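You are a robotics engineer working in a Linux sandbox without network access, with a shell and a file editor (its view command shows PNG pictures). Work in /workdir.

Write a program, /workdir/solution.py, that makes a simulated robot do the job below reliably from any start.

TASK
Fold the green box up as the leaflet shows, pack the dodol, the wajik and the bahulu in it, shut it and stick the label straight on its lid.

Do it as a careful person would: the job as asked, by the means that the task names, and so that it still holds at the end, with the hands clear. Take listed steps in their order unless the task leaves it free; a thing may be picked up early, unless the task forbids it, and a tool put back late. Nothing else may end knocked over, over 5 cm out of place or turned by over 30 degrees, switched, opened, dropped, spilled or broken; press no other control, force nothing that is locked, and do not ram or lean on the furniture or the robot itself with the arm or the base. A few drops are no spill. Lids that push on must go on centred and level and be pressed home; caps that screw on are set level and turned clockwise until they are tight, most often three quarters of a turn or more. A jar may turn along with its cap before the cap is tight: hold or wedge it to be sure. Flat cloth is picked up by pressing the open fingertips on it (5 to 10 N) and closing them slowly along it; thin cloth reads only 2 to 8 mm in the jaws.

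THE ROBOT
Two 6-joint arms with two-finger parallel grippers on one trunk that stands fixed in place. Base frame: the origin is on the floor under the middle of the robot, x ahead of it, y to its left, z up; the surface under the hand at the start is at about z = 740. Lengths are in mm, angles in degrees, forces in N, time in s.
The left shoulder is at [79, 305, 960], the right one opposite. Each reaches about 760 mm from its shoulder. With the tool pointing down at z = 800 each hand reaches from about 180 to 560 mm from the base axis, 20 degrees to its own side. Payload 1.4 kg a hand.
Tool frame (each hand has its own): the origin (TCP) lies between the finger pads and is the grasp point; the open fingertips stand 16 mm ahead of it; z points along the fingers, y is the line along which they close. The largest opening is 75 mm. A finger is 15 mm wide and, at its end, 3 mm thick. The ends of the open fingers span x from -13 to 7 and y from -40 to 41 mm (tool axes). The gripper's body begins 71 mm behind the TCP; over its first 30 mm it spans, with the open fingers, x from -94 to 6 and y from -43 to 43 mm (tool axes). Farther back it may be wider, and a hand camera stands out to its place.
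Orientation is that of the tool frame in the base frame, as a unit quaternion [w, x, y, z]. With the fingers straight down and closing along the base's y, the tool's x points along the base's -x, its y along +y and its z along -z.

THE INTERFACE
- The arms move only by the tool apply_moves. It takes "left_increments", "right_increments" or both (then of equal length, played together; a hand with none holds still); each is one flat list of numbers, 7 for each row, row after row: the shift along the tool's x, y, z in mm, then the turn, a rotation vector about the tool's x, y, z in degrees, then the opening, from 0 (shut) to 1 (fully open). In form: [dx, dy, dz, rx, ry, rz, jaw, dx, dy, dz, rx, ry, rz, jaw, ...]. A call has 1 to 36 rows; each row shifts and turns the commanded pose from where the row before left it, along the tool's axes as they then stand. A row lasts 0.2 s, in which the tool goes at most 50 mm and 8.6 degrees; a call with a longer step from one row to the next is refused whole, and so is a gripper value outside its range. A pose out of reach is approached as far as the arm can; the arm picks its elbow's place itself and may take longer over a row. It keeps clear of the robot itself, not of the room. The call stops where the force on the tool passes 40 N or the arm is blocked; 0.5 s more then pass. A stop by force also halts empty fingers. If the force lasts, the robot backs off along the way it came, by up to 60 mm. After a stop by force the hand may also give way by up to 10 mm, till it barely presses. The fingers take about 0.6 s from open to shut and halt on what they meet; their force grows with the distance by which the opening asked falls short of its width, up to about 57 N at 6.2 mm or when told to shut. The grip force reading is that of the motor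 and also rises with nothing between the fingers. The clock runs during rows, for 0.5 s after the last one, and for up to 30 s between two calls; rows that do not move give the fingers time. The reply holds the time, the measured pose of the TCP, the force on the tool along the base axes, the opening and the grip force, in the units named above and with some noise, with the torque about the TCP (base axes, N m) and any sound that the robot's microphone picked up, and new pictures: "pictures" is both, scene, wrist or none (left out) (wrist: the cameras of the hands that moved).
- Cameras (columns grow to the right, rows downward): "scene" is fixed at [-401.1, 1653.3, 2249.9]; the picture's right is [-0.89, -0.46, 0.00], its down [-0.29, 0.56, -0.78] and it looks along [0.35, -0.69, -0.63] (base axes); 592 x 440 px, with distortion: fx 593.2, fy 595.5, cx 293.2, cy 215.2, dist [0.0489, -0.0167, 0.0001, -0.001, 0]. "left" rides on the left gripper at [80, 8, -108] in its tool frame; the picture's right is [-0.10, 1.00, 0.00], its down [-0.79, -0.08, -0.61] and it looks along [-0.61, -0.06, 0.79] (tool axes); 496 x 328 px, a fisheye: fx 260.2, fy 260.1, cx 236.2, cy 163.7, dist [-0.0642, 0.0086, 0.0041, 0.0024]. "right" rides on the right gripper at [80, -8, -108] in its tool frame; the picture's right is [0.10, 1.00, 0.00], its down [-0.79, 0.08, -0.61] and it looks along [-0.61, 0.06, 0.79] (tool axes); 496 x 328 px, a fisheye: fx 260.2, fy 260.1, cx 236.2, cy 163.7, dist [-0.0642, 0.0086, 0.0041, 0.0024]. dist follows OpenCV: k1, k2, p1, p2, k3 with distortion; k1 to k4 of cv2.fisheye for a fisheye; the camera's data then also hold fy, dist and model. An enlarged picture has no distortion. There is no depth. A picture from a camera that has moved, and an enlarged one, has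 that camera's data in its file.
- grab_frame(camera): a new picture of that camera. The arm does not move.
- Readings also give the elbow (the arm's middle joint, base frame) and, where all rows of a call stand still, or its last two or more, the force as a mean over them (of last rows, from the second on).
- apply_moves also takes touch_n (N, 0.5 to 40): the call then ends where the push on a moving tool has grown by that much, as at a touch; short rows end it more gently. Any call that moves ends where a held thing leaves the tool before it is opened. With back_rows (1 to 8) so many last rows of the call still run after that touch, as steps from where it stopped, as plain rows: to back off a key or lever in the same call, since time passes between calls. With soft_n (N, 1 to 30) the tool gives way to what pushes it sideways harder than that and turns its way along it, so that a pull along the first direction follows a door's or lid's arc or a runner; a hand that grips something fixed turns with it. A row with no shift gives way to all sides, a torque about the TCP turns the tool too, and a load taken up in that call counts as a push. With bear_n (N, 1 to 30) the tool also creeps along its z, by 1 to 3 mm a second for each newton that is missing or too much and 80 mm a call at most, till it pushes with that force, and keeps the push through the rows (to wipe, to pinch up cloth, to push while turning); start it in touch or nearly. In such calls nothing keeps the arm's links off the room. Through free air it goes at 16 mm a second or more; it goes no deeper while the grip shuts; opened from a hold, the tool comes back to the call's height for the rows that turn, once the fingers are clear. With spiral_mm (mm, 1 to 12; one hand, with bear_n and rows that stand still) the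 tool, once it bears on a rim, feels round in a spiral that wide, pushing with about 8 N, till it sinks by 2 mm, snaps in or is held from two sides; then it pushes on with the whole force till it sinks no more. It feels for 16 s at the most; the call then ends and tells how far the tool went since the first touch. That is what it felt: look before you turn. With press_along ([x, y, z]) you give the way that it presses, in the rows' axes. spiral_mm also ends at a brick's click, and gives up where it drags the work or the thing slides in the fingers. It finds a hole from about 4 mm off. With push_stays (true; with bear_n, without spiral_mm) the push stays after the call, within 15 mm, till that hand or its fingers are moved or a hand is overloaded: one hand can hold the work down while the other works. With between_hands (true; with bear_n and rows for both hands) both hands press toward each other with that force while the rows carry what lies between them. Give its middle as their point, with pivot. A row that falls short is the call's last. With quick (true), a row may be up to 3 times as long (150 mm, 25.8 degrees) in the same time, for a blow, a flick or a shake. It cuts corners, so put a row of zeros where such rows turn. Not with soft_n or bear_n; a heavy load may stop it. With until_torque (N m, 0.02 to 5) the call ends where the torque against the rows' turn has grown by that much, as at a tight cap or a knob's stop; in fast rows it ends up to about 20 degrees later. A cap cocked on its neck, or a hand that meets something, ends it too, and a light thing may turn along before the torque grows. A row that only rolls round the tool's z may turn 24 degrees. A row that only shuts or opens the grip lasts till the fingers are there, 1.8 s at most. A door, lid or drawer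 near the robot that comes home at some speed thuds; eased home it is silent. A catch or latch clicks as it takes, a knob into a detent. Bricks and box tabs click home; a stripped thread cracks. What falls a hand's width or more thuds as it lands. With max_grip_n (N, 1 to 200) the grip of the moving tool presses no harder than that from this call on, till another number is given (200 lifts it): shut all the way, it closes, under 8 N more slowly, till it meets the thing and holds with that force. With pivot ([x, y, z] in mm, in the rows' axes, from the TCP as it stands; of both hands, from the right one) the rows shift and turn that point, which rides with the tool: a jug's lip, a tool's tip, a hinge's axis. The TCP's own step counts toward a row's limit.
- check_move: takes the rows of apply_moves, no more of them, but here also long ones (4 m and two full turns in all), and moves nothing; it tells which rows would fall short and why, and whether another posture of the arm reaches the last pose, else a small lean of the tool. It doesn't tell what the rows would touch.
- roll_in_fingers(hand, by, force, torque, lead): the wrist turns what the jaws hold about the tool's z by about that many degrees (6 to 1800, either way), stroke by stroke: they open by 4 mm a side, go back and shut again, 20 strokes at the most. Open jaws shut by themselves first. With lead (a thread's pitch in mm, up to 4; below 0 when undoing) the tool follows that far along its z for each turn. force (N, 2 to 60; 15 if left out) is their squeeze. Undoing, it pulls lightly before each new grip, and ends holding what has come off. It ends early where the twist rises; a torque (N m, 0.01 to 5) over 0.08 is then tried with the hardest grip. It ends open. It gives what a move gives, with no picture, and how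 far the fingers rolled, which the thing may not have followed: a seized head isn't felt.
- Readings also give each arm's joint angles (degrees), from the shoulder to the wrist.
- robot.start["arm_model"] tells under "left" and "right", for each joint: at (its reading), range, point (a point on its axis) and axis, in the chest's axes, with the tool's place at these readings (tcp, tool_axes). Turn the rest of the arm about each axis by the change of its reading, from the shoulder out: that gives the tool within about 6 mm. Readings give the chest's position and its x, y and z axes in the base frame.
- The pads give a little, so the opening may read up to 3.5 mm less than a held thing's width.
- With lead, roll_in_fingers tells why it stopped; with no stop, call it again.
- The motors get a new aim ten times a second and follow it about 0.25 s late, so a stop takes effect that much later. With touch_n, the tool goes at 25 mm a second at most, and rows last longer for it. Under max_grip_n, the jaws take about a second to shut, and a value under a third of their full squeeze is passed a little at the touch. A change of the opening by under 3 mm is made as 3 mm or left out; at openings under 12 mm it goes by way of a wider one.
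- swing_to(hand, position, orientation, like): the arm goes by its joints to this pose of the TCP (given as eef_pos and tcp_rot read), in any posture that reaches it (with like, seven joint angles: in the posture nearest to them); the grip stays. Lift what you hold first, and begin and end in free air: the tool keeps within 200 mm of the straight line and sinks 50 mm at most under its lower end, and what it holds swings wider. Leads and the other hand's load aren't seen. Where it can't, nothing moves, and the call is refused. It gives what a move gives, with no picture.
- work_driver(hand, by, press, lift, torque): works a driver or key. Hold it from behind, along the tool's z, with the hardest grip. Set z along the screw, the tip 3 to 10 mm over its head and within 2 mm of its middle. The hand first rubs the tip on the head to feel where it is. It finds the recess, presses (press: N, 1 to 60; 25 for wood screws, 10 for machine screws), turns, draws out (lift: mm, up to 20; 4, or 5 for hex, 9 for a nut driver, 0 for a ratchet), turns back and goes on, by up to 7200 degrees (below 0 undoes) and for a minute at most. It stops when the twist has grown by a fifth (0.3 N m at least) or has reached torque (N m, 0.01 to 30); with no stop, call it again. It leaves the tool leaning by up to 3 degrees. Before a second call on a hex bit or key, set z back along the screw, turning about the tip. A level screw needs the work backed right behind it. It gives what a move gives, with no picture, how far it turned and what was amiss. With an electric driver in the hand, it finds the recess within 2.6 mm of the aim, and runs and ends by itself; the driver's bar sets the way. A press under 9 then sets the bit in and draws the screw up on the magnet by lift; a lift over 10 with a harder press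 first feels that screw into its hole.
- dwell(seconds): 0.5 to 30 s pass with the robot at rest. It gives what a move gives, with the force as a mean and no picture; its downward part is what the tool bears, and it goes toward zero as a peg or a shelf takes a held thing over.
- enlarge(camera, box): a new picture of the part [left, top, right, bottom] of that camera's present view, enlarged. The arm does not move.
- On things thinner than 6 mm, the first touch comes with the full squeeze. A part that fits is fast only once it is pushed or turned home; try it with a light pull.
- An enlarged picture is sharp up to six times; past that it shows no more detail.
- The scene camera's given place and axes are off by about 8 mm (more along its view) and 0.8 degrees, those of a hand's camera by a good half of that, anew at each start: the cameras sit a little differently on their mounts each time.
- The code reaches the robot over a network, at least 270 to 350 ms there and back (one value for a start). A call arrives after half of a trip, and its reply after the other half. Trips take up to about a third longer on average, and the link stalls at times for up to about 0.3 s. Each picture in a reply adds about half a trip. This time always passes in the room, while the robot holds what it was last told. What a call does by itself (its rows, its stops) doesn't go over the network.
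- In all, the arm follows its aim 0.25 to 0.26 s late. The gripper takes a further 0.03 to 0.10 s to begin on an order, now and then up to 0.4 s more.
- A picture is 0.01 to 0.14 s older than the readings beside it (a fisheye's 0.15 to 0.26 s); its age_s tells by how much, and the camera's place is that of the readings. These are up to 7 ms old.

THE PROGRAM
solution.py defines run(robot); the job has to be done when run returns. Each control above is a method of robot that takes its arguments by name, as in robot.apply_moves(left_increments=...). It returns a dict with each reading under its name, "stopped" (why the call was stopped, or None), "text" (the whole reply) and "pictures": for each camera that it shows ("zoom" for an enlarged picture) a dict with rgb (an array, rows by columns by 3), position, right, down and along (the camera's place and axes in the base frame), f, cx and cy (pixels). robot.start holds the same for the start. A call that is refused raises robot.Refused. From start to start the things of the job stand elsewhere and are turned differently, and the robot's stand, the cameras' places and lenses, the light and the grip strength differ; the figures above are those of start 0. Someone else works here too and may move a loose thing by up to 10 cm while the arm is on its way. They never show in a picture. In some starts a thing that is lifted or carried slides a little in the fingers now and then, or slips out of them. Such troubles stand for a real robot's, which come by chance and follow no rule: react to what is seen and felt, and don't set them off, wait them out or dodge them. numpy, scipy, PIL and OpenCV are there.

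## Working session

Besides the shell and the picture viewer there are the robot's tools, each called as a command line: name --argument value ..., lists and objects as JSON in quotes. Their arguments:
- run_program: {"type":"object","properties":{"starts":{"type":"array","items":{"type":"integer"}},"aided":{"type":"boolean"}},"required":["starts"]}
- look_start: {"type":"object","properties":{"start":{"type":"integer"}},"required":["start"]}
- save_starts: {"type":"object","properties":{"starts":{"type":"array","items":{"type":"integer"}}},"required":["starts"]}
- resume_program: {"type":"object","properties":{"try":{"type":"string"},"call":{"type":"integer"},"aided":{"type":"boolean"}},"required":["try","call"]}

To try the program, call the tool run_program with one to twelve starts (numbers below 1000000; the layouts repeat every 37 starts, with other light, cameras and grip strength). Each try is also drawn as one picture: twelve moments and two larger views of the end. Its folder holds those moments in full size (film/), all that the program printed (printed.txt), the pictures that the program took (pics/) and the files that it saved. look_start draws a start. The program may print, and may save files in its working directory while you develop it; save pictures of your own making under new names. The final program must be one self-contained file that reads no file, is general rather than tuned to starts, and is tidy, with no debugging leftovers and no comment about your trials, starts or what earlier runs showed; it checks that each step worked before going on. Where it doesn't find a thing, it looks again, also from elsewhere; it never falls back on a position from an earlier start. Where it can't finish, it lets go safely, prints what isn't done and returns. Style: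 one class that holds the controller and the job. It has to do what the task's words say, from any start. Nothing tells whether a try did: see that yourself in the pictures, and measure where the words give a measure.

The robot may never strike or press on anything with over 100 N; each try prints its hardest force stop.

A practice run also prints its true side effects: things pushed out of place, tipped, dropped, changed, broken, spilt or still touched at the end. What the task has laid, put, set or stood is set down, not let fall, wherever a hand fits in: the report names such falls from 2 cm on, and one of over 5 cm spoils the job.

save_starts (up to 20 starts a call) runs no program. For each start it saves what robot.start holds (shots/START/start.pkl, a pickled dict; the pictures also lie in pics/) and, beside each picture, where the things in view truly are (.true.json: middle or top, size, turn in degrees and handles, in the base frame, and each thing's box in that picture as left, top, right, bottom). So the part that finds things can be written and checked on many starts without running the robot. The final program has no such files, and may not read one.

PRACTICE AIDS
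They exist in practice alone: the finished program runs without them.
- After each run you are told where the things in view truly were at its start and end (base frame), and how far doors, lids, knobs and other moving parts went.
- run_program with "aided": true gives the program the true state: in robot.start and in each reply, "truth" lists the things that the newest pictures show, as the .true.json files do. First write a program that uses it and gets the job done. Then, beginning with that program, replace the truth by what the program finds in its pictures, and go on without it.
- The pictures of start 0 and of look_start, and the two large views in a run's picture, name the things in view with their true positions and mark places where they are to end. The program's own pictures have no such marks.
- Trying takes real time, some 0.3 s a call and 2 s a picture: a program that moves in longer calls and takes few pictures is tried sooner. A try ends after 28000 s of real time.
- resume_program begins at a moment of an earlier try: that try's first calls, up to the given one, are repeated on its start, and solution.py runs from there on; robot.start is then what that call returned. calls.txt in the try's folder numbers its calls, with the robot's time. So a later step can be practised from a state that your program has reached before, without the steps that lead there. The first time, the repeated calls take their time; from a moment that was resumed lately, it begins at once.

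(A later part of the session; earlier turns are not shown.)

```bash
cd /workdir; for n in 0 5 15 21 13; do echo "#$n"; python3 blk.py runs/027_start$n 'lift the' 'bw|l|tf' 3 | grep -E '===|pinch|STOP' | cut -c1-200; done; ls runs/027_start0/z*.png runs/027_start5/z*.png runs/027_start15/z*.png
```

```text
#0
=== lift the lid by right t=348 cost -50 along [-6 -3 -6] box [326 148 -127]
STOPPED stopped in row 12 (right hand): the held thing left the tool;
[142] pinch t=373 | r tip[-25 250 35] err[7 10 -5] F[2 1 0] w6 | l tip[-123 -14 2] err[-1 0 1] F[-0 -1 20] w0 B331,149,742,-127,0 tf=48.4
=== lift the lid by right t=381 cost -53 along [-6 -3 -6] box [325 157 -126]
[154] pinch t=398 | r tip[-33 225 30] err[-0 -10 -5] F[-0 0 -0] w0 | l tip[-131 -20 3] err[-6 -6 2] F[-0 -1 26] w44 B331,164,742,-127,0 tf=14.4
=== lift the lid by right t=405 cost -33 along [-6 -4 -6] box [327 163 -127]
STOPPED stopped in row 10 (left hand): the force on the tool passed its limit at 45 N (the readings are from after the stop);
#5
=== lift the lid by right t=390 cost -50 along [-6 -4 -6] box [313 94 -139]
[155] pinch t=413 | r tip[-52 257 33] err[4 11 -5] F[2 0 0] w7 | l tip[-117 -17 3] err[4 -2 1] F[-0 0 17] w0 B319,91,742,-139,0 l=1 tf=37.8
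=== lift the lid by right t=422 cost -42 along [-6 -4 -6] box [316 98 -141]
[168] pinch t=441 | r tip[-50 232 38] err[ 5 -11 0] F[-1 0 0] w0 | l tip[-126 -17 1] err[-4 -2 0] F[-0 -0 24] w0 B319,99,742,-141,0 tf=14.3
=== lift the lid by right t=449 cost -47 along [-6 -4 -6] box [319 108 -140]
STOPPED stopped in row 12 (right hand): the held thing left the tool;
[180] pinch t=465 | r tip[-28 253 34] err[4 7 -5] F[-0 2 -0] w7 | l tip[-124 -20 2] err[-2 -5 0] F[-0 -1 20] w0 B323,112,742,-140,0 l=1 tf=38.5
#15
=== lift the lid by right t=288 cost -43 along [-6 -3 -6] box [398 128 -136]
[124] pinch t=309 | r tip[-0 251 40 ] err[2 10 -2] F[0 3 0] w6 | l tip[-123 -8 3 ] err[-2 6 1] F[-0 -0 15] w0 B403,120,741,-137,0 l=1 tf=47.0
=== lift the lid by right t=318 cost -27 along [-6 -4 -6] box [396 130 -138]
STOPPED stopped in row 12 (right hand): the held thing left the tool;
[137] pinch t=333 | r tip[21 240 35] err[-1 -2 1] F[-0 1 0] w2 | l tip[-157 -23 3] err[-3 -4 4] F[0 0 21] w0 B398,124,742,-139,0 l=1 tf=53.1
#21
=== lift the lid by right t=422 cost -36 along [-4 -4 -7] box [324 -3 -140]
STOPPED stopped in row 13 (right hand): the held thing left the tool;
[171] pinch t=448 | r tip[-29 239 27] err[2 -2 -4] F[0 1 0 ] w2 | l tip[-120 -16 4] err[1 -1 3] F[0 -3 20] w0 B316,-3,742,-140,0 tf=54.2
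#13
=== lift the lid by right t=305 cost -47 along [-6 -3 -6] box [371 -5 -130]
STOPPED stopped in row 13 (right hand): the held thing left the tool;
STOPPED stopped in row 3 (right hand): the held thing left the tool;
[121] pinch t=328 | r tip[-1 242 42] err[2 3 6] F[0 3 3 ] w2 | l tip[-127 -12 3] err[-2 1 3] F[-0 0 19] w44 B376,-3,742,-131,0 tf=62.3
runs/027_start0/z0143.png
runs/027_start0/z0155.png
runs/027_start15/z0125.png
runs/027_start15/z0138.png
runs/027_start15/z0140.png
runs/027_start15/z0142.png
runs/027_start15/z0159.png
runs/027_start15/z0164.png
runs/027_start15/z0194.png
runs/027_start15/z0199.png
runs/027_start15/z0209.png
runs/027_start15/z0214.png
runs/027_start15/z0241.png
runs/027_start15/z0246.png
runs/027_start5/z0156.png
runs/027_start5/z0169.png
runs/027_start5/z0181.png
```

```bash
cd /workdir; cat ex/dev.py | head -90; grep -nE '^\s*(15[2-7]) ' runs/027_start5/calls.txt | cut -c1-200; python3 mont.py v/a.png 3 1 runs/027_start5/z0156.png runs/027_start15/z0125.png runs/027_start0/z0143.png
```

```text
import os, pickle, re, time, traceback
np.set_printoptions(precision=1, suppress=True, linewidth=220)
START = int(re.findall(r'start(\d+)', os.getcwd() + 'start0')[0])
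OUT = open('out.txt', 'w', buffering=1)
def short(k): return ''.join(w[0] for w in k.split()) if ' ' in k else k
def say(*a): __import__('builtins').print(*a, file=OUT)
class Spy:
    def __init__(s, robot):
        s.r, s.start, s.n, s.truth, s.Refused = robot, robot.start, 0, {}, robot.Refused
        s.note(robot.start)
    def note(s, r):
        s.fresh = {t['name']: t for t in r.get('truth', [])}; s.truth.update(s.fresh)
        for k, v in r.items():
            if ('sound' in k or 'heard' in k or 'micro' in k): say('   SOUND', k, v)
            if 'out of reach' in k: say('   STOPPED', k, v)
        for l in r.get('text', '').split('\n'):
            if re.search('click|thud|sound|hear|microph|crack', l): say('   TEXT', l[:200])
        if r.get('stopped'): say('   STOPPED', r['stopped'])
        return r
    def __getattr__(s, k):
        f = getattr(s.r, k)
        def g(**kw): s.n += 1; return s.note(f(**kw))
        return g
class Dev(Packer):
    def __init__(s, robot):
        s.views = []; super().__init__(Spy(robot))
    def now(s, n): return s.robot.truth.get('green box ' + {'front': 'front wall', 'back': 'back wall', 'tuck': 'tuck flap'}.get(n, n.replace('inner', 'inner wall').replace('outer', 'outer wall').replace('top', 'wall top').replace('wing', 'lid wing')), {}).get('now', 0.0)
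    def cheat(s):
        for n in list(s.panels)[1:]: s.angles[n] = s.now(n)
    def state(s, tag, *hs):
        o = f"[{s.robot.n}] {tag} t={s.reply['t']}"
        B = s.box
        for h in hs:
            M = s.where(h); o += f" | {h[0]} tip{carry(inv(B), M[:3, 3])} err{(M[:3, 3] - s.arms[h].goal[:3, 3]) @ B[:3, :3]} F{s.reply[h + '_wrist_force'] @ B[:3, :3]} w{s.width(h)}"
        tr = s.robot.fresh.values()
        say(o, *[f"B{t['centre'][0]:.0f},{t['centre'][1]:.0f},{t['centre'][2]:.0f},{t['yaw']:.0f},{t['tilt']}" for t in tr if t['name'] == 'green box'],
            *[''.join(w[0] for w in t['name'].split()[2:]) + '=%.1f' % t['now'] for t in sorted(tr, key=lambda t: t['name']) if 'now' in t and abs(t['now']) > .5])
    def look(s, h, view=None, guesses=({},)):
        view = view or s.shoot(h); t = time.time(); n = len(s.box_places)
        a0, u0, b0 = dict(s.angles), dict(s.unsure), s.box_places[-1:]; f = super().look(h, view, guesses)
        s.views.append(dict(h=h, n=s.robot.n, reply={k: v for k, v in s.reply.items() if k not in ('pictures', 'text')}, camera=view.camera, q=view.q, truth=dict(s.robot.truth), angles=a0, unsure=u0, guesses=guesses, learnt={k: s.arms[k].learnt for k in HANDS}, box=b0, balls=view.balls, fit=f and dict(eye=f.eye, normal=f.normal, pull=f.pull), place=len(s.box_places) - 1))
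        say(f"  look {h} [{s.robot.n}]", 'NONE' if f is None else f"hits {f.hits} {f.share:.2f} misfit {s.looks[-1].misfit:.0f} place {s.box_places[-1]} {'NEW' * (len(s.box_places) > n)} " + ' '.join(f'{short(k)}={v:.0f}({s.now(k):.0f})~{f.doubt[k]:.1f}' for k, v in f.angles.items() if abs(v - s.now(k)) > 3 or k in guesses[0]), f'{time.time() - t:.1f}s')
        return f
    def dump(s):
        pickle.dump(dict(views=s.views, start={k: v for k, v in s.robot.start.items()}, learnt={h: s.arms[h].learnt for h in HANDS}), open('log.pkl', 'wb'))
def run(robot):
    p = Dev(robot)
    try: experiment(p)
    except Exception: say(traceback.format_exc())
    p.dump()
def _begin(s, job):
    g = job.step.goals[job.index, 0]
    say(f"=== {job.step.title} by {job.hand} t={s.reply['t']} cost {job.cost:.0f} along {g[:3, 2] * 10} box {s.box_places[-1]}", 'to %s' % np.r_[job.way[-1, :2, 3], heading(job.way[-1])] if hasattr(job, 'way') else ''); Packer.begin(s, job)
def _play(s, job, phase, scale=1.0, **o):
    Packer.play(s, job, phase, scale, **o); s.state(f'{phase} x{scale:.2f}', job.hand, *([job.holder.hand] if job.holder else []))
Dev.begin, Dev.play = _begin, _play
def _recover(s, e): say('SNAG', e); Packer.recover(s, e)
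Dev.recover = _recover
def print(*a): pass
152:152 402.2 s grab_frame
153:153 405.6 s apply_moves
154:154 408.6 s apply_moves
155:155 413.4 s apply_moves
156:156 413.8 s enlarge
157:157 415.1 s apply_moves
```

View /workdir/v/a.png

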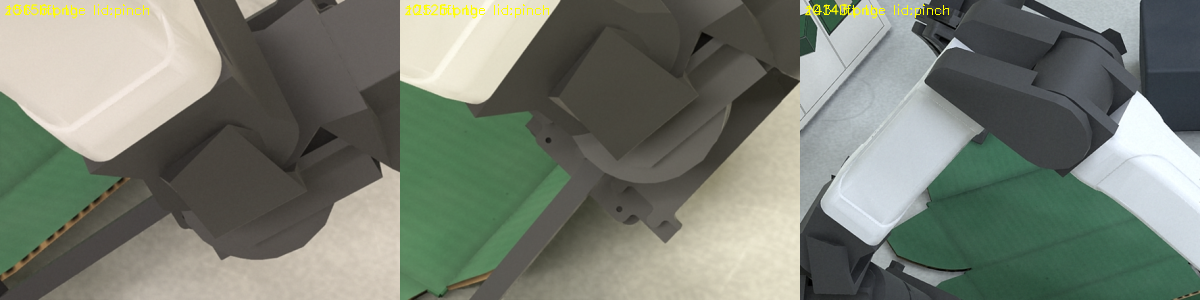

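```bash
cd /workdir; cat > pst.py <<'E'
import re,glob,sys
for f in sorted(glob.glob(sys.argv[1]+'/out.txt')):
    for b in re.split(r'(?m)^(?==== )',open(f).read())[1:]:
        h=b.split('\n')[0]
        if not re.search(sys.argv[2],h): continue
        m=re.search(r'\] pinch t=\S+ \| \w tip\[(.*?)\] err\[(.*?)\] F\[(.*?)\] w(\S+)(.*)',b)
        if not m: continue
        pre=b[:m.start()]
        a=re.search(r' (fw|tf)=(\S+)' if 'lift' not in h else r' (tf)=(\S+)',m[5])
        r=lambda s:' '.join('%3.0f'%float(x) for x in s.split())
        print(f[5:-8].replace('_start',':'), h[4:26].replace('fold front from','ff'), r(re.search(r'along \[(.*?)\]',h)[1]),'| err',r(m[2]),'| w',m[4],a and a[2],'S'*pre.count('STOPPED'),'FAIL'*('not in the' in b))
E
python3 pst.py 'runs/02[67]_*' 'fold front from (5|6|8)|lift' | sort -t'|' -k3.4n | awk '{print}' | cut -c1-100
```

```text
027:0 lift the lid by right   -6  -3  -7 | err  -0 -11  -6 | w 0.0 14.4  FAIL
027:5 lift the lid by right   -6  -4  -6 | err   6 -11   1 | w 0.0 14.3  FAIL
027:15 lift the lid by right   -6  -4  -6 | err  -2  -3   1 | w 2.0 53.1 S 
027:21 ff 56 to    3   5  -8 | err   3   0  -6 | w 2.1 54.6 S 
027:21 lift the lid by right   -5  -5  -7 | err   3  -3  -5 | w 2.1 54.2 S 
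027:13 lift the lid by right   -6  -3  -7 | err   3   4   6 | w 2.2 62.3 SS 
027:3 lift the lid by left t   6  -4  -6 | err  -6   1  -3 | w 2.2 54.2 S 
026:8 ff 60 to    3   5  -8 | err  -4   2  -3 | w 2.3 56.9 S 
027:2 lift the lid by left t   6  -4  -6 | err  -6   2  -0 | w 2.4 53.4  
027:3 ff 56 to    5   5  -7 | err  -4   2   4 | w 2.4 51.7  
027:9 lift the lid by right   -2  -4  -9 | err  -0  -4  -4 | w 2.4 58.3 SS 
027:5 ff 56 to   -3   5  -8 | err   3   3  -2 | w 2.5 52.7 S 
027:9 ff 56 to    5   5  -7 | err  -4   1  -5 | w 2.6 54.0 S 
027:2 ff 56 to    0   6  -8 | err   4   3   5 | w 3.0 51.6  
027:0 ff 56 to    0   6  -8 | err  -2  -2  -2 | w 3.1 53.0 SS 
027:15 ff 66 to   -3   4  -9 | err   0   6   5 | w 3.2 59.2  
027:13 ff 56 to   -3   5  -8 | err   8  -2   0 | w 3.5 41.1 S 
027:9 ff 84 to    3   1 -10 | err  -3   1  -2 | w 6.6 59.1 S FAIL
027:15 lift the lid by right   -6  -3  -7 | err   3  11  -2 | w 6.8 47.0  FAIL
027:0 lift the lid by right   -6  -3  -7 | err   7  10  -6 | w 6.9 48.4 S FAIL
027:2 ff 56 to   -3   5  -8 | err  -0  -1  -3 | w 7.0 40.5  FAIL
027:5 lift the lid by right   -6  -4  -6 | err   5   8  -5 | w 7.0 38.5 S FAIL
027:5 lift the lid by right   -6  -4  -6 | err   5  11  -6 | w 7.3 37.8  FAIL
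027:15 ff 56 to   -7   4  -6 | err   7   4 -10 | w 7.6 35.3  FAIL
027:21 ff 84 to    0   1 -10 | err  -3  -2  -3 | w 7.8 65.5  FAIL
027:15 ff 56 to   -5   5  -7 | err   3  -0  -7 | w 8.0 30.3  FAIL
027:5 ff 56 to   -3   5  -8 | err   4   2  -8 | w 8.4 38.3 S FAIL
```

```bash
cd /workdir; for n in 0 2 3 5 9 13 15 21; do echo "#$n $(grep -c '^===' runs/027_start$n/out.txt) steps"; grep -E '^===|INSPECT' runs/027_start$n/out.txt | grep -B1 INSPECT | grep -v '^--' | sed -e 's/ cost.*//' | paste - - | cut -c1-220; done; cat src/20_vision.py | sed -n '150,429p'
```

```text
#0 14 steps
#2 18 steps
=== slide by front by right t=524.2	   INSPECT True {'left wing': (0, -9)}
=== push left back ear by left t=629.6	   INSPECT True {'left wing': (-18, -8)}
#3 26 steps
=== lever left inner by right t=398.6	   INSPECT True {'front': (84, 40)}
=== slide by front by left t=603.9	   INSPECT True {'right inner': (-20, 20)}
=== lift the lid by left t=626.2	   INSPECT True {'back': (59, 0)}
=== slide by front by right t=664.7	   INSPECT True {'back': (0, 56)}
=== push back by left t=704.2	   INSPECT False {'back': (86, 59), 'place': array([39.4, 43.8, 14.2])}
#5 15 steps
=== lever front by left t=206.7	   INSPECT True {'right front ear': (13, 0)}
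#9 15 steps
=== push back by right t=479.9	   INSPECT True {'front': (82, 114), 'right back ear': (9, -1)}
=== push back by right t=552.5	   INSPECT True {'back': (108, 93), 'lid': (7, 38), 'right wing': (-1, -12), 'place': array([ -42.3, -106.1,   -3.4])}
#13 13 steps
=== push back by right t=437.4	   INSPECT True {'back': (73, 55), 'place': array([ -6.8, 102.1,   3.3])}
=== push back by right t=496.0	   INSPECT True {'right back ear': (1, -11)}
#15 17 steps
=== lift the lid by right t=318.2	   INSPECT True {'back': (58, 0)}
=== slide by front by left t=350.0	   INSPECT True {'back': (0, 54)}
=== push back by right t=365.1	   INSPECT False {'back': (86, 57), 'place': array([ 25.7, -30.7,  14.4])}
=== push back by right t=493.8	   INSPECT True {'right back ear': (-1, -10)}
=== push right back ear by right t=546.7	   INSPECT True {'left back ear': (0, -10)}
#21 22 steps
=== push back by right t=570.2	   INSPECT True {'front': (81, 91)}

        for reach in reaches:
            eye, angles = state()
            e = self.find_edges(view, eye, angles, reach)
            good = e.strength > 0.14
            index, points, across, off = e.index[good], e.points[good], e.across[good], e.off[good]
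            local = carry(inv(eye), points)
            slope = np.stack([dot(project(view.camera, local + d * 0.1) - project(view.camera, local), across) * 10
                              for d in np.eye(3)], -1)
            in_box = slope @ eye[:3, :3].T
            parts = [in_box[:, :2], np.radians(np.cross(points, in_box)[:, 2:]),
                     -np.radians(np.cross(local, slope)), -slope]
            for name, column in zip(free, columns):
                panel, place = self.panels[name], e.poses[column]
                parts.append((np.radians(np.cross(points - carry(place, panel.hinge), in_box) @ (place[:3, :3] @ panel.axis))
                              * self.moved_by[self.edges.panel[index], column])[:, None])
            jacobian, change = np.hstack(parts), np.zeros(len(x))
            trust = np.clip(e.strength[good] / 0.5, 0.25, 1) ** 2 * np.where(self.edges.crease[index] > 0, 0.3, 1)
            for scale in (reach, reach / 2, reach / 3, reach / 4, reach / 4):
                weight = trust / (1 + ((off - jacobian @ change) / scale) ** 2) ** 2 / max(1, reach / 2) ** 2
                normal, pull = jacobian.T @ (jacobian * weight[:, None]), jacobian.T @ (weight * off)
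                change = np.linalg.solve(normal + np.diag(prior), pull - prior * x)
            x = x + change
        eye, angles = state()
        normal, pull = normal[3:, 3:], pull[3:] - normal[3:] @ change
        creases = np.linalg.inv(normal[6:, 6:] + np.diag(prior[9:]))
        hit = np.zeros(len(e.index), bool)
        hit[good] = abs(off - jacobian @ change) < 1.3
        doubt = np.diag(np.linalg.inv(jacobian.T @ (jacobian * weight[:, None]) + np.diag(prior))) ** 0.5
        return SimpleNamespace(
            eye=eye, angles=angles, moved=x[:3], doubt=dict(zip(free, doubt[9:])), place_doubt=doubt[:3],
            hits=hit.sum(), share=hit.mean() if len(hit) else 0.0, score=hit.sum() - 0.7 * (~hit).sum(), edges=e, hit=hit,
            seen={name: hit[(self.edges.panel[e.index] == k) & (self.edges.crease[e.index] == 0)] for k, name in enumerate(names)},
            normal=normal[:6, :6] - normal[:6, 6:] @ creases @ normal[6:, :6],
            pull=pull[:6] - normal[:6, 6:] @ creases @ (pull[6:] - prior[9:] * x[9:]))

    def scan(self, view, fit, name):
        """Tries a crease at all its angles, and fits the box anew with the best one."""
        def score(angle):
            e = self.find_edges(view, fit.eye, {**fit.angles, name: angle}, 3)
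            return (1.7 * (e.strength > 0.14) * np.exp(-(e.off / 2.2) ** 2) - 0.7).sum()

        best = max(range(-3 if name == "lid" else -45, 115, 3), key=score)
        new = self.fit_box(view, fit.eye, {**fit.angles, name: best}, (3, 1, 0.5, 2), (4, 3, 2, 2))
        return new if new.score > fit.score + 8 and new.seen[name].sum() > max(9, 0.6 * len(new.seen[name])) else fit

    # ---------------------------------------------------------------- learning the arms

    def fit_mount(self, view):
        """Finds how the camera sits on the open hand, from the fingers' outline."""
        h = view.hand
        a = self.arms[h]
        points, ways = (np.vstack(v) * (1, SIDE[h], 1) for v in zip(*(dotted(np.array(line, float), 2.5)
                                                                     for line in GRIPPER_OUTLINE)))
        image = view.rgb[..., 1]
        dark = np.median(image[-38:-13, 170:330])
        x, prior = np.zeros(6), ARM_SPREAD[12:18] ** -2.0

        def pixels(x, ahead=0.0):
            return project(view.camera, carry(inv(a.mount @ motion(x)), points + ways * ahead))

        for reach in (24, 18, 12, 8, 4, 2, 2):
            here = pixels(x)
            across = unit(pixels(x, 0.2) - here)[:, ::-1] * (SIDE[h], -SIDE[h])
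            offsets = np.arange(-reach - 4, reach + 4.1, 0.5)
            line = sample(image, here[:, None] + across[:, None] * offsets[:, None])
            off, strength = peak((line[:, 8:-4] - line[:, 4:-8]) * (line[:, :-12] < dark * 1.6)
                                 * (line[:, 12:] > 1.35 * line[:, :-12]), offsets[6:-6], reach)
            jacobian = np.stack([dot(pixels(x + d * 0.01) - here, across) * 100 for d in np.eye(6)], -1)
            change = np.zeros(6)
            for scale in (reach, reach / 2, reach / 4, reach / 4):
                weight = (strength > 12) / (1 + ((off - jacobian @ change) / scale) ** 2) ** 2 / max(1, reach / 2) ** 2
                normal = jacobian.T @ (jacobian * weight[:, None]) + np.diag(prior)
                change = np.linalg.solve(normal, jacobian.T @ (weight * off) - prior * x)
            x = x + change
        if (weight > 0.5).mean() < 0.55:
            return False
        a.mean[12:18] = a.learnt[12:18] = x
        a.weight[12:18, 12:18] = np.linalg.inv(np.linalg.inv(normal) + np.diag([0.05] * 3 + [0.3] * 3) ** 2)
        return True

    def look_errors(self, looks):
        """How far the model is off at some looks of one hand, its slopes, and the unknowns that these belong to."""
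        h, size = looks[0].hand, len(ARM_MEAN)
        many = SimpleNamespace(hand=h, **{k: np.array([getattr(look, k) for look in looks])
                                          for k in ("q", "eye", "place")})
        places = np.array(self.box_places)[many.place]

        def error(d):
            return six(inv(planar(*(places + d[size:]).T) @ many.eye) @ self.eye(many, self.arms[h].learnt + d[:size]))

        off = error(np.zeros(size + 3))
        slopes = np.stack([(error(d * 0.01) - off) * 100 for d in np.eye(size + 3)], -1)
        return off, slopes, [np.r_[np.arange(size) + HANDS.index(h) * size, 2 * size + 3 * k + np.arange(3)]
                             for k in many.place]

    def remember(self, view, fit):
        """Keeps what a fit tells about the camera's pose over the box, and learns from it."""
        soften = np.linalg.inv(np.eye(6) + fit.normal * LOOK_NOISE ** 2)
        look = SimpleNamespace(hand=view.hand, q=view.q, eye=fit.eye, place=len(self.box_places) - 1,
                               normal=soften @ fit.normal, pull=soften @ fit.pull)
        if self.looks and not self.touched:
            off, slope, index = (v[0] for v in self.look_errors([look]))
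            noise = np.linalg.inv(look.normal + 1e-4 * np.eye(6))
            off = off - noise @ look.pull
            self.touched = off @ np.linalg.solve(slope @ self.doubt[np.ix_(index, index)] @ slope.T + noise, off) > 60
        if self.touched:
            place = self.eye(view) @ inv(fit.eye)
            self.box_places.append(np.r_[place[:2, 3], heading(place)])
            look.place, self.touched = look.place + 1, False
        self.looks.append(look)
        self.adjust()

    def adjust(self, rounds=2):
        """Finds the arms' errors and the box's places that agree best with all the looks."""
        size = len(ARM_MEAN)
        for _ in range(rounds):
            normal = np.diag(np.r_[np.zeros(2 * size), np.full(3 * len(self.box_places), 1e-3)])
            pull = np.zeros(len(normal))
            for i, (h, a) in enumerate(self.arms.items()):
                own = np.arange(size) + i * size
                normal[np.ix_(own, own)] += a.weight
                pull[own] -= a.weight @ (a.learnt - a.mean)
                looks = [look for look in self.looks if look.hand == h]
                for look, off, slope, index in zip(looks, *self.look_errors(looks)) if looks else ():
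                    force = look.pull - look.normal @ off
                    look.misfit = force @ np.linalg.solve(look.normal + 1e-3 * np.eye(6), force)
                    trust = 1 / (1 + look.misfit / 40) if len(looks) > 4 else 1
                    normal[np.ix_(index, index)] += trust * slope.T @ look.normal @ slope
                    pull[index] += trust * slope.T @ force
            change = np.linalg.solve(normal, pull)
            for i, a in enumerate(self.arms.values()):
                a.learnt = a.learnt + change[i * size:(i + 1) * size]
            self.box_places = list(self.box_places + change[2 * size:].reshape(-1, 3))
        self.doubt = np.linalg.inv(normal)
        for a in self.arms.values():
            a.goal = self.true_pose(a, a.q, a.learnt)

    def look(self, h, view=None, guesses=({},)):
        """Looks at the box and updates its place and its creases. Returns the fit if the box was seen."""
        view, fits = view or self.shoot(h), []
        known = sum(look.hand == h for look in self.looks) > 4
        fine, wide = (6, 4, 3, 2, 2), (20, 16, 12, 8, 5, 3, 2, 2)

        def starts():
            if known:
                yield self.box, (3, 1, 0.5, 2), fine if len(guesses) == 1 else wide[2:]
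            if self.box_places:
                yield self.box, (15, 4, 0.7, 3) if known else (20, 5, 4, 20), wide
            if not any(fit.share > 0.6 for fit in fits):
                for place in self.spot_box(view):
                    yield place, (20, 6, 0.7, 3) if known else (25, 6, 4, 20), wide

        for place, spread, reaches in starts():
            fits += [self.fit_box(view, inv(place) @ self.eye(view), guess, spread, reaches) for guess in guesses]
            if self.box_places and max(fit.share for fit in fits) > 0.7:
                break
        fit = max(fits, key=lambda fit: fit.score, default=None)
        for name, doubt in self.unsure.items() if fit and known else ():
            if doubt > 2 and "top" not in name and fit.seen[name].sum() < 0.5 * len(fit.seen[name]) - 2:
                fit = self.scan(view, fit, name)
        if fit is None or fit.hits < 50 or fit.share < 0.45:
            return None
        for name, doubt in fit.doubt.items():
            self.angles[name], self.unsure[name] = fit.angles[name], min(self.unsure[name], max(1.5 * doubt, 1.0))
        self.remember(view, fit)
        return fit

    def vantages(self, h, target, far=(190, 290), count=500, tilt=32, high=0.27):
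        """Free poses in which a hand's camera looks down on a point, and how far the arm has to go for each."""
        a = self.arms[h]
        turns = (spin(self.random.uniform(-tilt, tilt, (count, 3)) * (1, 1, 0), 1.0)
                 @ spin(Z, self.random.uniform(-180, 180, count)) @ spin(Y, 180))
        goals = placed(turns, target, carry(a.mount, unit((0, -high, 1)) * self.random.uniform(*far, (count, 1))))
        q, spare = self.motor_angles(h, goals)
        goals, q = goals[spare > 5], q[spare > 5]
        body = self.body(h, q, OPEN)
        good = np.minimum(self.room(body), self.gap(body[:, 1], self.box_slabs())) > 14
        good &= goals[:, 2, 3] > TABLE + 45
        return goals[good], norm((q[good] - a.q) * (2, 2, 1.5, 1, 1, 0.7))

    def in_sight(self, h, goal, points, poses):
        """Which points (box frame) the camera of an open hand would see from a pose."""
        eye = inv(self.box) @ goal @ self.arms[h].mount
        local = carry(inv(eye), points)
        seen = (abs(project(self.robot.start["pictures"][h], local) - (248, 150)) < (230, 140)).all(1) & (local[:, 2] > 0)
        hand = self.hand_balls(h, inv(self.box) @ goal, OPEN), self.radii[:len(self.hand)]
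        seen[seen] = ~self.hidden(eye[:3, 3], points[seen], poses, hand)
        return seen

    def insight(self, h, goal, names):
        """How well a hand's camera would see, from a pose, the worst of some creases and the box as a whole."""
        eye = inv(self.box) @ goal @ self.arms[h].mount
        points, outward, up, usable, poses = self.edge_points(eye[:3, 3], {})
        usable[usable] = self.in_sight(h, goal, points[usable], poses)
        ways = points - eye[:3, 3]
        across = unit(np.cross(np.cross(up, outward), ways)) / norm(ways)[:, None]
        seen = [usable.sum() / 130]
        for name in names:
            k, panel = list(self.panels).index(name), self.panels[name]
            moves = np.cross(poses[k, :3, :3] @ panel.axis, points - carry(poses[k], panel.hinge))
            seen.append(norm(dot(moves, across) * usable * self.moved_by[self.edges.panel, k]) / 0.6)
        return min(*seen, 1.2)

    def inspect(self, h, after, disturbed=(), mishaps=()):
        """Finds out how the creases stand that a step should have brought to these angles."""
        after = {name: angle for name, angle in after.items() if name in self.panels}
        before = {name: self.angles[name] for name in after}
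        guesses = [{name: before[name] + (after[name] - before[name]) * t for name in after} for t in (1, 0, 0.55, 1.25)]
        guesses[2:] = mishaps or guesses[2:]
        self.angles.update(after)
        self.unsure.update({name: max(self.unsure[name], 2.5) for name in self.unsure if abs(self.angles[name]) > 8})
        names = [name for name in after if "top" not in name]
        self.unsure.update({**dict.fromkeys(disturbed, 7.0), **dict.fromkeys(after, 3.0), **dict.fromkeys(names, 12.0)})
        middle = np.mean([carry(self.folded()[name], [*self.panels[name].outline.mean(0), 0]) for name in ["floor", *names]], 0)
        for attempt in range(6):
            hand = h if attempt % 3 < 2 else OTHER[h]
            if attempt or self.insight(hand, self.arms[hand].goal, names) < 0.7:
                goals, far = self.vantages(hand, carry(self.box, middle))
                near = np.argsort(far + (far < 35 * bool(attempt)) * 500)[:30]
                if not len(near):
                    continue
                best = max(near, key=lambda k: self.insight(hand, goals[k], names) - far[k] / 400 + self.random.uniform(0, 0.1))
                with suppress(Snag):
                    self.reach(hand, goals[best], OPEN)
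            fit = self.look(hand, guesses=guesses if after else ({},))
            if fit and all(fit.doubt[name] < 4 + 5 * ("inner" in name) and fit.seen[name].sum() >= 0.4 * len(fit.seen[name]) for name in names):
                return True
            self.unsure.update(dict.fromkeys(names, 12.0))
        return False

    def calibrate(self, h, count):
        """Looks at the flat blank from postures that differ widely. Returns the views."""
        a, n, views = self.arms[h], 3000, []
        tips = np.c_[self.random.uniform(220, 470, n), self.box[1, 3] + self.random.uniform(-240, 240, n),
                     TABLE + self.random.uniform(95, 190, n)]
        goals = pose(spin(np.c_[self.random.uniform(-42, 42, (n, 2)), np.zeros(n)], 1.0)
                     @ spin(Z, self.random.uniform(-180, 180, n)) @ spin(Y, 180.0), tips)
        q, spare = self.motor_angles(h, goals)
        goals, q = goals[spare > 8], q[spare > 8]
        local = carry(inv(goals @ a.mount) @ self.box, self.edges.points[::6])
        pixels = project(self.robot.start["pictures"][h], local)
        good = (((pixels > 10) & (pixels < (485, 230))).all(-1) & (local[..., 2] > 0)).mean(-1) > 0.55
        body = self.body(h, q[good], OPEN)
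        good[good] = np.minimum(self.room(body), self.apart(body, self.stance(OTHER[h]))) > 25
        goals, q = goals[good], q[good] * (2, 2, 1.5, 1, 1, 0.5)
        chosen = [norm(q - q.mean(0)).argmax()]
        while len(chosen) < min(count, len(q)):
            chosen.append(norm(q[:, None] - q[chosen]).min(1).argmax())
        while chosen:
            nearest = min(chosen, key=lambda k: norm(q[k] - a.q * (2, 2, 1.5, 1, 1, 0.5)))
            chosen.remove(nearest)
            with suppress(Snag):
                self.travel(h, goals[nearest], OPEN)
                views.append(self.shoot(h))
                self.look(h, views[-1])
        return views

    def spot_box(self, view):
        """Poses at which the box, as it is folded, covers the green of a view."""
        red, green, blue = np.moveaxis(view.rgb, -1, 0)
        evidence = np.where((green > 1.25 * red + 4) & (green > 1.08 * blue + 3), 1.0, -1.0) * view.free
        grid = np.stack(choices(np.arange(-225, 230, 25.0), np.arange(-105, 280, 25.0), [HALF_CARD]), -1)
        points = np.vstack([carry(fold, grid[(grid[:, :2] @ panel.normals.T < panel.limits).all(1)])
                            for panel, fold in zip(self.panels.values(), self.folded().values())])
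        known = len(self.looks) > 8
        middle, spread = (self.box_places[-1], np.array([130, 130, 35])) if known else ((380, 0, 0), np.array([250, 330, 180]))
        places = middle + spread * self.random.uniform(-1, 1, (3000 if known else 9000, 3))
        for size in (24, 16, 10, 6, 4):
            local = carry(inv(self.eye(view)) @ planar(*places.T), points)
            pixels = project(view.camera, local).astype(np.float32)
            scores = (cv2.remap(evidence, pixels[..., 0], pixels[..., 1], cv2.INTER_NEAREST) * (local[..., 2] > 0)).sum(1)
            best = []
            while len(best) < 4 and scores.max() > 15:
                best.append(places[scores.argmax()])
                scores[norm(wrap((places - best[-1]) * (0.25, 0.25, 1))) < 18] = 0
            if not best:
                return []
            places = np.vstack([best, np.repeat(best, 250, 0) + self.random.normal(0, size, (250 * len(best), 3)) * (1, 1, 0.4)])
        return [planar(*place) for place in best]
```

```bash
cd /workdir; grep -n -i "top" sim/*.py | cut -c1-200 | head -12; grep -lE '=== (roll|raise)' runs/*/out.txt; for f in $(grep -lE '=== (roll|raise)' runs/*/out.txt); do python3 blk.py $(dirname $f) 'roll|raise|fold.*inner' '[lr]iw|[lr]wt|[lr]ow' 6 | grep -v look | sed -e 's/| [lr] tip[^|]*|/|/' | cut -c1-150; done | head -60
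```

```text
sim/go.py:9:pre6b = dict(pre6, inner=38, top=8); pre7 = dict(pre6, outer=90, top=90, inner=90, front=88, back=88, front_ear=90, back_ear=90); pre8 = dict(pre7, wing=86); pre9 = dict(pre8, tuck=52)
sim/par.py:9:    s.m.qpos_spring[s.ca] = np.radians(.6 * s.peak) if not RATCHET else np.radians(ratchet(s, a, dt)); s.m.jnt_stiffness[s.cj] = 0.75e-3 * s.clen * [3.5 if "top" in k else 1 for k in s.cn
sim/sim.py:10:TN = lambda n: 'green box ' + {'front': 'front wall', 'back': 'back wall', 'tuck': 'tuck flap'}.get(n, n.replace('inner', 'inner wall').replace('outer', 'outer wall').replace('top', 'wal
sim/sim.py:119:        rows = {h: np.reshape(r, (-1, 7)) for h, r in zip(HANDS, (left_increments, right_increments)) if r is not None}; s.lag(); stopped = None; more = {}
sim/sim.py:142:                stopped = 'force'
sim/sim.py:145:        s.idle(.66); return s.reply(list(rows) if pictures in ('wrist', 'both') else (), stopped)
sim/sim.py:148:    def reply(s, cams, stopped=None):
sim/sim.py:149:        r = {'stopped': stopped, 't': round(s.d.time, 1), 'chest position': [0, 0, 960.], 'pictures': {}, 'text': ''}
sim/t_flip.py:12:        out.append('-' if not res else '%d%s/%d' % (p.now(name) + (p.now('left top') if 'inner' in name else 0), '' if res[1] == 'ok' else '!', norm(res[2][:2])))
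sim/tr.py:8:pre6b = dict(pre6, inner=38, top=8); pre7 = dict(pre6, outer=90, top=90, inner=90, front=88, back=88, front_ear=90, back_ear=90); pre8 = dict(pre7, wing=86); pre9 = dict(pre8, tuck=88)
runs/025_start23/out.txt
=== fold right inner from 70 to 115 by right t=107 cost -24 along [-3 5 -8] box [363 52 -87]
STOPPED stopped in row 5 (right hand): the force on the tool passed its limit at 40 N (the readings are from after the stop);
=== fold right inner from 70 to 105 by right t=118 cost -24 along [-3 5 -8] box [361 54 -87]
STOPPED stopped in row 10 (right hand): the held thing left the tool;
[61] pinch t=126 | r tip[189 6 41] err[4 0 -0] F[1 -1 2] w7 B369,57,742,-88,0 riw=43 rwt=6.8
=== fold right inner from 60 to 95 by right t=131 cost -23 along [-4 5 -7] box [367 76 -88]
STOPPED stopped in row 10 (right hand): the held thing left the tool;
[69] pinch t=138 | r tip[186 7 38] err[-0 1 1] F[0 0 1] w2 B370,70,742,-89,0 riw=49 rwt=9.0
[70] over t=140 | r tip[161 7 44] err[-0 -0 0] F[0 -2 5] w2 B372,71,742,-90,0 riw=87 rwt=7.5
[71] back t=142 | r tip[188 7 37] err[1 0 -0] F[0 -0 5] w2 B370,70,742,-89,0 riw=59.9
[72] leave t=144 | r tip[214 8 86] err[-0 0 0] F[-0 -0 0 ] w34 B370,71,742,-89,0 riw=43 rwt=1.4
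=== raise right by right t=144 cost -70 along [-0 0 -10] box [368 80 -88]
[78] pinch t=162 | l tip[-136 -22 2] err[-1 -4 -0] F[0 -1 18 ] w44 B370,71,742,-90,0 riw=74 row=6 rwt=7.8
[80] over t=166 | l tip[-136 -22 2] err[-1 -4 -0] F[1 -0 17] w44 B369,70,742,-90,0 riw=9 row=93 rwt=-2.9
[85] leave t=176 | l tip[-135 -22 2] err[-0 -4 -0] F[0 -1 18] w44 B369,70,742,-90,0 riw=32 row=51.9
INSPECT True {'right inner': (45, 32)}
=== roll right by right t=178 cost -80 along [-4 0 -9] box [363 78 -88]
[94] over t=192 | l tip[-134 14 1] err[0 -3 -1] F[2 -0 16] w44 B369,70,742,-90,0 riw=80 row=99 rwt=10.4
[96] down t=196 | l tip[-134 14 1] err[0 -3 -1] F[0 -0 17] w44 B369,70,741,-90,0 riw=154 row=100 rwt=14.8
[98] squeeze t=198 | l tip[-134 14 1] err[0 -3 -1] F[1 0 16] w44 B369,70,741,-90,0 riw=154 row=90 rwt=25.5
[100] leave t=201 | l tip[-134 14 1] err[0 -3 -1] F[1 -0 16] w44 B369,70,742,-90,0 riw=90 row=57 rwt=10.5
=== roll right by right t=210 cost -80 along [-4 0 -9] box [363 79 -89 ]
[112] over t=222 | l tip[-114 12 2] err[0 -5 -0] F[-0 1 15] w44 B369,70,741,-90,0 riw=110 row=70 rwt=12.7
[114] down t=226 | l tip[-114 12 2] err[0 -5 -0] F[-1 -1 18 ] w44 B369,70,741,-90,0 riw=152 row=91 rwt=17.0
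[116] squeeze t=229 | l tip[-114 12 2] err[0 -5 -0] F[-0 -0 17] w44 B369,70,741,-90,0 riw=154 row=91 rwt=25.9
[118] leave t=231 | l tip[-114 12 2] err[0 -5 -0] F[-0 -0 18] w44 B369,70,742,-90,0 riw=92 row=57 rwt=11.6
```

```bash
cd /workdir; cat src/15_room.py; cat src/60_work.py
```

```text
    # ---------------------------------------------------------------- clearance

    def build_gripper(self):
        """Balls (x, y, z, radius) that fill the shut fingers and the rest of the left hand."""
        finger, rim = [], []
        for depth in (2, 7, 13, 20, 28, 37, 47, 58, 70):
            r = np.interp(depth, (0, 28, 66), (1.5, 3.6, 11.5))
            back = -6.5 - 0.85 * depth + r
            row = np.linspace(back, 6.5 - r, 2 + int((6 - back) / max(2 * r, 11)))
            finger += [(x, r, -depth, r) for x in row]
            rim += [depth in (2, 37, 70) and x in (row[0], row[-1]) for x in row]
        palm = [(x, y, -96, 14) for x in (-80, -56, -32, -8) for y in (-30, -10, 10, 30)]
        rest = [(-44, 0, z, 31) for z in (-136, -161, -186)] + [(x, 5, -142, 7) for x in (0, 20, 40, 60)] + [(86, 8, -135, 16)]
        self.fingers = np.vstack([finger, np.array(finger) * (1, -1, 1, 1)])
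        self.hand = np.vstack([self.fingers, palm, rest])
        self.radii = np.r_[self.hand[:, 3], 31, 29, 35, 35, [32] * 6]
        self.rim = np.flatnonzero(rim * 2 + [abs(ball[1]) > 20 for ball in palm] + [True] * (len(rest) + 9) + [False])

    def hand_balls(self, h, goal, jaw):
        """Centres of the balls that fill a hand."""
        opening = np.sign(self.hand[:, 1]) * (np.arange(len(self.hand)) < len(self.fingers))
        return carry(goal, self.hand[:, :3] * (1, SIDE[h], 1)
                     + Y * (opening * SIDE[h] * np.asarray(jaw)[..., None] / 2)[..., None])

    def balls(self, h, q, jaw):
        """Centres of the balls that fill an arm, in its own reckoning."""
        tool, points, axes = self.chain(self.arms[h], q)
        wrist = carry(tool, (-44, 0, -183))
        out = unit(points[..., 4, :] - wrist)
        more = [wrist + out * 45, wrist + out * 68] + [points[..., 3, :] + axes[..., 3, :] * d for d in (12, -12)]
        more += [points[..., 3, :] + (points[..., 2, :] - points[..., 3, :]) * t for t in np.linspace(0.2, 1, 5)]
        more.append(points[..., 1, :])
        return np.concatenate([self.hand_balls(h, tool, jaw), np.stack(more, -2)], -2)

    def true_balls(self, h, q, jaw):
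        a = self.arms[h]
        return carry(self.base(a, a.learnt), self.balls(h, q + a.learnt[:6] + a.learnt[18:] * self.torques(a, q), jaw))

    def body(self, h, q, jaw, push=0):
        """An arm's balls as the robot reckons them from its orders, and as they truly are."""
        return np.stack([self.balls(h, q + push * (SOFTNESS + GIVE), jaw), self.true_balls(h, q, jaw)], -3)

    def stance(self, h):
        a = self.arms[h]
        return self.body(h, a.q, a.jaw, a.push)

    def slabs(self, angles=None, place=np.eye(4)):
        """The panels that stand off the table and the sweets in the box, as slabs (pose, low corner, high corner)."""
        return {**{name: (place @ fold, np.r_[panel.outline.min(0), 0] + 18 * Y * ("wing" in name),
                           np.r_[panel.outline.max(0), 2 * HALF_CARD])
                   for (name, panel), fold in zip(self.panels.items(), self.folded(angles).values())
                   if (panel.outline @ fold[2, :2]).max() + fold[2, 3] > 8},
                **{name: block(place @ spot, SWEET) for name, spot in self.packed.items()}}

    def box_slabs(self):
        return self.slabs(place=self.box) if self.box_places else {}

    def gap(self, centres, slabs, touch=()):
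        """What balls have to spare from slabs. The fingers may come nearer, and may touch some."""
        is_finger = np.arange(centres.shape[-2]) < len(self.fingers)
        spare, gaps = self.radii[:len(is_finger)] + np.where(is_finger, 2, 7), np.full(centres.shape[:-2], 99.0)
        for name, (place, low, high) in slabs.items():
            first = len(self.fingers) if name in touch else 0
            distance = box_distance(carry(inv(place), centres[..., first:, :]), low, high)
            gaps = np.minimum(gaps, (distance - spare[first:]).min(-1))
        return gaps

    def room(self, body, touch=()):
        """What an arm has to spare from the robot's trunk and mast, its own shoulder, the table and the things that stand about."""
        true, count = body[..., 1, :, :], len(self.fingers)
        trunk = (box_distance(body[..., self.rim, :], *PLATE) - self.radii[self.rim]).min(-1) - (25, 8)
        above = true[..., 2] - self.radii - TABLE
        table = np.minimum(above[..., count:].min(-1) - 7, np.where(above[..., :count].min(-1) < -4, -9, 99))
        hand, (elbow, shoulder) = self.rim[:-9], np.moveaxis(body[..., 0, -2:, None, :], -3, 0)
        offs, along = body[..., 0, hand, :] - shoulder, unit(elbow - shoulder)
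        own = norm(offs - along * np.maximum(dot(offs, along), 0)[..., None]) - self.radii[hand] - 62
        return np.min([trunk.min(-1), table, own.min(-1), true[..., 0].min(-1, where=abs(true[..., 1]) < 90, initial=200) - 95,
                       self.gap(true, self.obstacles, touch)], 0)

    def apart(self, one, other):
        """What two arms have to spare from each other."""
        p, q, radii = one[..., self.rim, :], other[..., self.rim, :], self.radii[self.rim]
        square = dot(p, p)[..., None] + dot(q, q)[..., None, :] - 2 * p @ np.swapaxes(q, -1, -2)
        return ((np.sqrt(np.maximum(square, 0)) - radii - radii[:, None]).min((-1, -2)) - (29, 12)).min(-1)

    def between(self, a, start, end, step=38):
        """Rows of joint angles that lead evenly from one posture to another."""
        poses = self.chain(a, np.linspace(start, end, 9))[0]
        steps = six(inv(poses[:-1]) @ poses[1:])
        count = int(8 * max(norm(steps[:, 3:]).max() / step, norm(steps[:, :3]).max() / 8)) + 1
        return np.linspace(start, end, count + 1)[1:]

    def route(self, h, goal, jaw):
        """Rows of joint angles that take a hand to a pose through free air, or None."""
        a, other = self.arms[h], self.stance(OTHER[h])
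        slabs = self.box_slabs()
        end = self.motor_angles(h, goal)[0]

        def room(q):
            body = self.body(h, np.stack([q, q], 1), np.array([jaw, a.jaw]))
            true = body[..., 1, :, :]
            return np.min([self.room(body), self.apart(body, other), self.gap(true, slabs) - a.load,
                           true[..., 2].min(-1) - TABLE - 12 - a.load], (0, 2))

        def tries():
            for ups in (0, 0), (0, 50), (50, 0), (50, 50), (50, 120), (120, 50), (120, 120), (200, 200):
                yield [shift(0, 0, up) @ p for p, up in zip((a.goal, goal), ups) if up]
            for back in 40, 90:
                yield [a.goal @ shift(0, 0, -back), goal @ shift(0, 0, -back)]
            for _ in range(150):
                ends = [[p @ shift(0, 0, -self.random.uniform(20, 110)), shift(0, 0, self.random.uniform(20, 70)) @ p][self.random.integers(2)]
                        for p in (a.goal, goal)]
                via = shift(self.random.normal(0, 70, 3) + (0, 40 * SIDE[h], 70))
                yield [p for p in (ends[0], via @ ends[0], via @ ends[1], ends[1]) if self.random.random() < 0.7]

        first, last = room(np.array([a.q, end]))
        best, best_spare = None, -99
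        for k, vias in enumerate(tries()):
            stops, spare = self.motor_angles(h, np.array([*vias, goal]))
            if spare[:-1].min(initial=9) < 0:
                continue
            path = np.vstack([self.between(a, p, q, 19) for p, q in zip([a.q, *stops], stops)])
            count = np.arange(len(path))
            spare = (room(path) - np.min([first + count * 1.5, last + count[::-1] * 1.5, 13.5 + 0 * count], 0)).min()
            if spare > best_spare:
                best, best_spare = stops, spare
            if best_spare > -1.5 - k / 13:
                return np.vstack([self.between(a, p, q) for p, q in zip([a.q, *best], best)])
        return None

    def travel(self, h, goal, jaw=None):
        a = self.arms[h]
        jaw = a.jaw if jaw is None else jaw
        path = self.route(h, goal, jaw)
        if path is None:
            raise Snag(f"the {h} hand has no free way")
        a.goal, a.jaw, a.effort, a.push, orders = goal, jaw, np.zeros(7), np.zeros(6), []
        for q in path:
            a.q, a.sense = q, np.clip(a.sense + (q - a.q) / 0.25, -1, 1)
            orders.append(self.order(a))
        self.send({h: orders})

    def park(self, h):
        goal = pose(aimed(-Z, (-1, -0.3 * SIDE[h], 0)), (260, 420 * SIDE[h], 930))
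        if norm(self.arms[h].goal[:3, 3] - goal[:3, 3]) > 40:
            self.travel(h, goal)

    def reach(self, h, goal, jaw=None, body=None):
        """Brings a hand to a pose, with the other one out of the way of it and of its work."""
        jaw = self.arms[h].jaw if jaw is None else jaw
        body = self.body(h, self.motor_angles(h, goal)[0], jaw) if body is None else body
        if self.apart(body, self.stance(OTHER[h])).min() < 25 or self.route(h, goal, jaw) is None:
            self.park(OTHER[h])
        self.travel(h, goal, jaw)

    # ---------------------------------------------------------------- the job

    def get_bearings(self):
        """Learns the errors of both arms from the flat blank, and finds the table's edge and the things."""
        views = [self.prepare(h, self.robot.start["pictures"][h]) for h in HANDS]
        for view in views:
            self.fit_mount(view)
            self.look(view.hand, view)
        for h in HANDS:
            self.park(OTHER[h])
            views += self.calibrate(h, 9)
            colours = np.vstack([view.rgb[::6, ::6].reshape(-1, 3) for view in views if view.hand == h])
            self.arms[h].white = np.median(colours[colours.min(1) > np.percentile(colours.min(1), 60)], 0)
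        self.table_edge = self.find_table_edge(views)
        self.note_leaflet()
        for view in views:
            self.notice(view)
            if view.hand == "right" and "label" not in self.things:
                self.note_label(view)
        self.seek_label()
        for name in SWEETS:
            if name not in self.things:
                self.seek(name)
        self.note_leaflet()

    def note_leaflet(self):
        """Keeps the arms from the back of the table, where the leaflet stands, except where things are known to lie."""
        back = max(self.table_edge + 460, carry(self.box, self.edges.points)[:, 0].max())
        ys = [place[1, 3] for _, place in self.things.values() if place[0, 3] > back - 110]
        left, right = min([y - 85 for y in ys if y > 0] + [600]), max([y + 85 for y in ys if y < 0] + [-600])
        self.obstacles["leaflet"] = (planar(back, 0, 0) @ pose(spin(Y, 20)), np.array([0, right, 0]), np.array([200, left, 300]))

    def persist(self, lack, one_try, tries):
        """Repeats a stage until it finds that it is done."""
        for _ in range(tries):
            try:
                if one_try():
                    return
            except Snag as snag:
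                self.recover(snag)
                self.inspect("left", {})
        raise Snag(lack)

    def work(self):
        try:
            self.get_bearings()
            self.persist("the box is not folded", self.fold_tray, 75)
            for name in SWEETS:
                self.persist(f"the {name} is not packed", lambda: self.pack(name), 12)
            self.persist("the lid is not shut", self.shut_lid, 20)
            self.persist("the label is not on the lid", self.stick_label, 5)
            self.persist("the lid has not stayed shut", self.shut_lid, 3)
            print("done")
        except Snag as snag:
            print("not done:", snag)
        for h in HANDS:
            with suppress(Snag):
                self.arms[h].load = 0
                self.travel(h, shift(0, 0, 60) @ self.arms[h].goal, OPEN)
                self.park(h)
```

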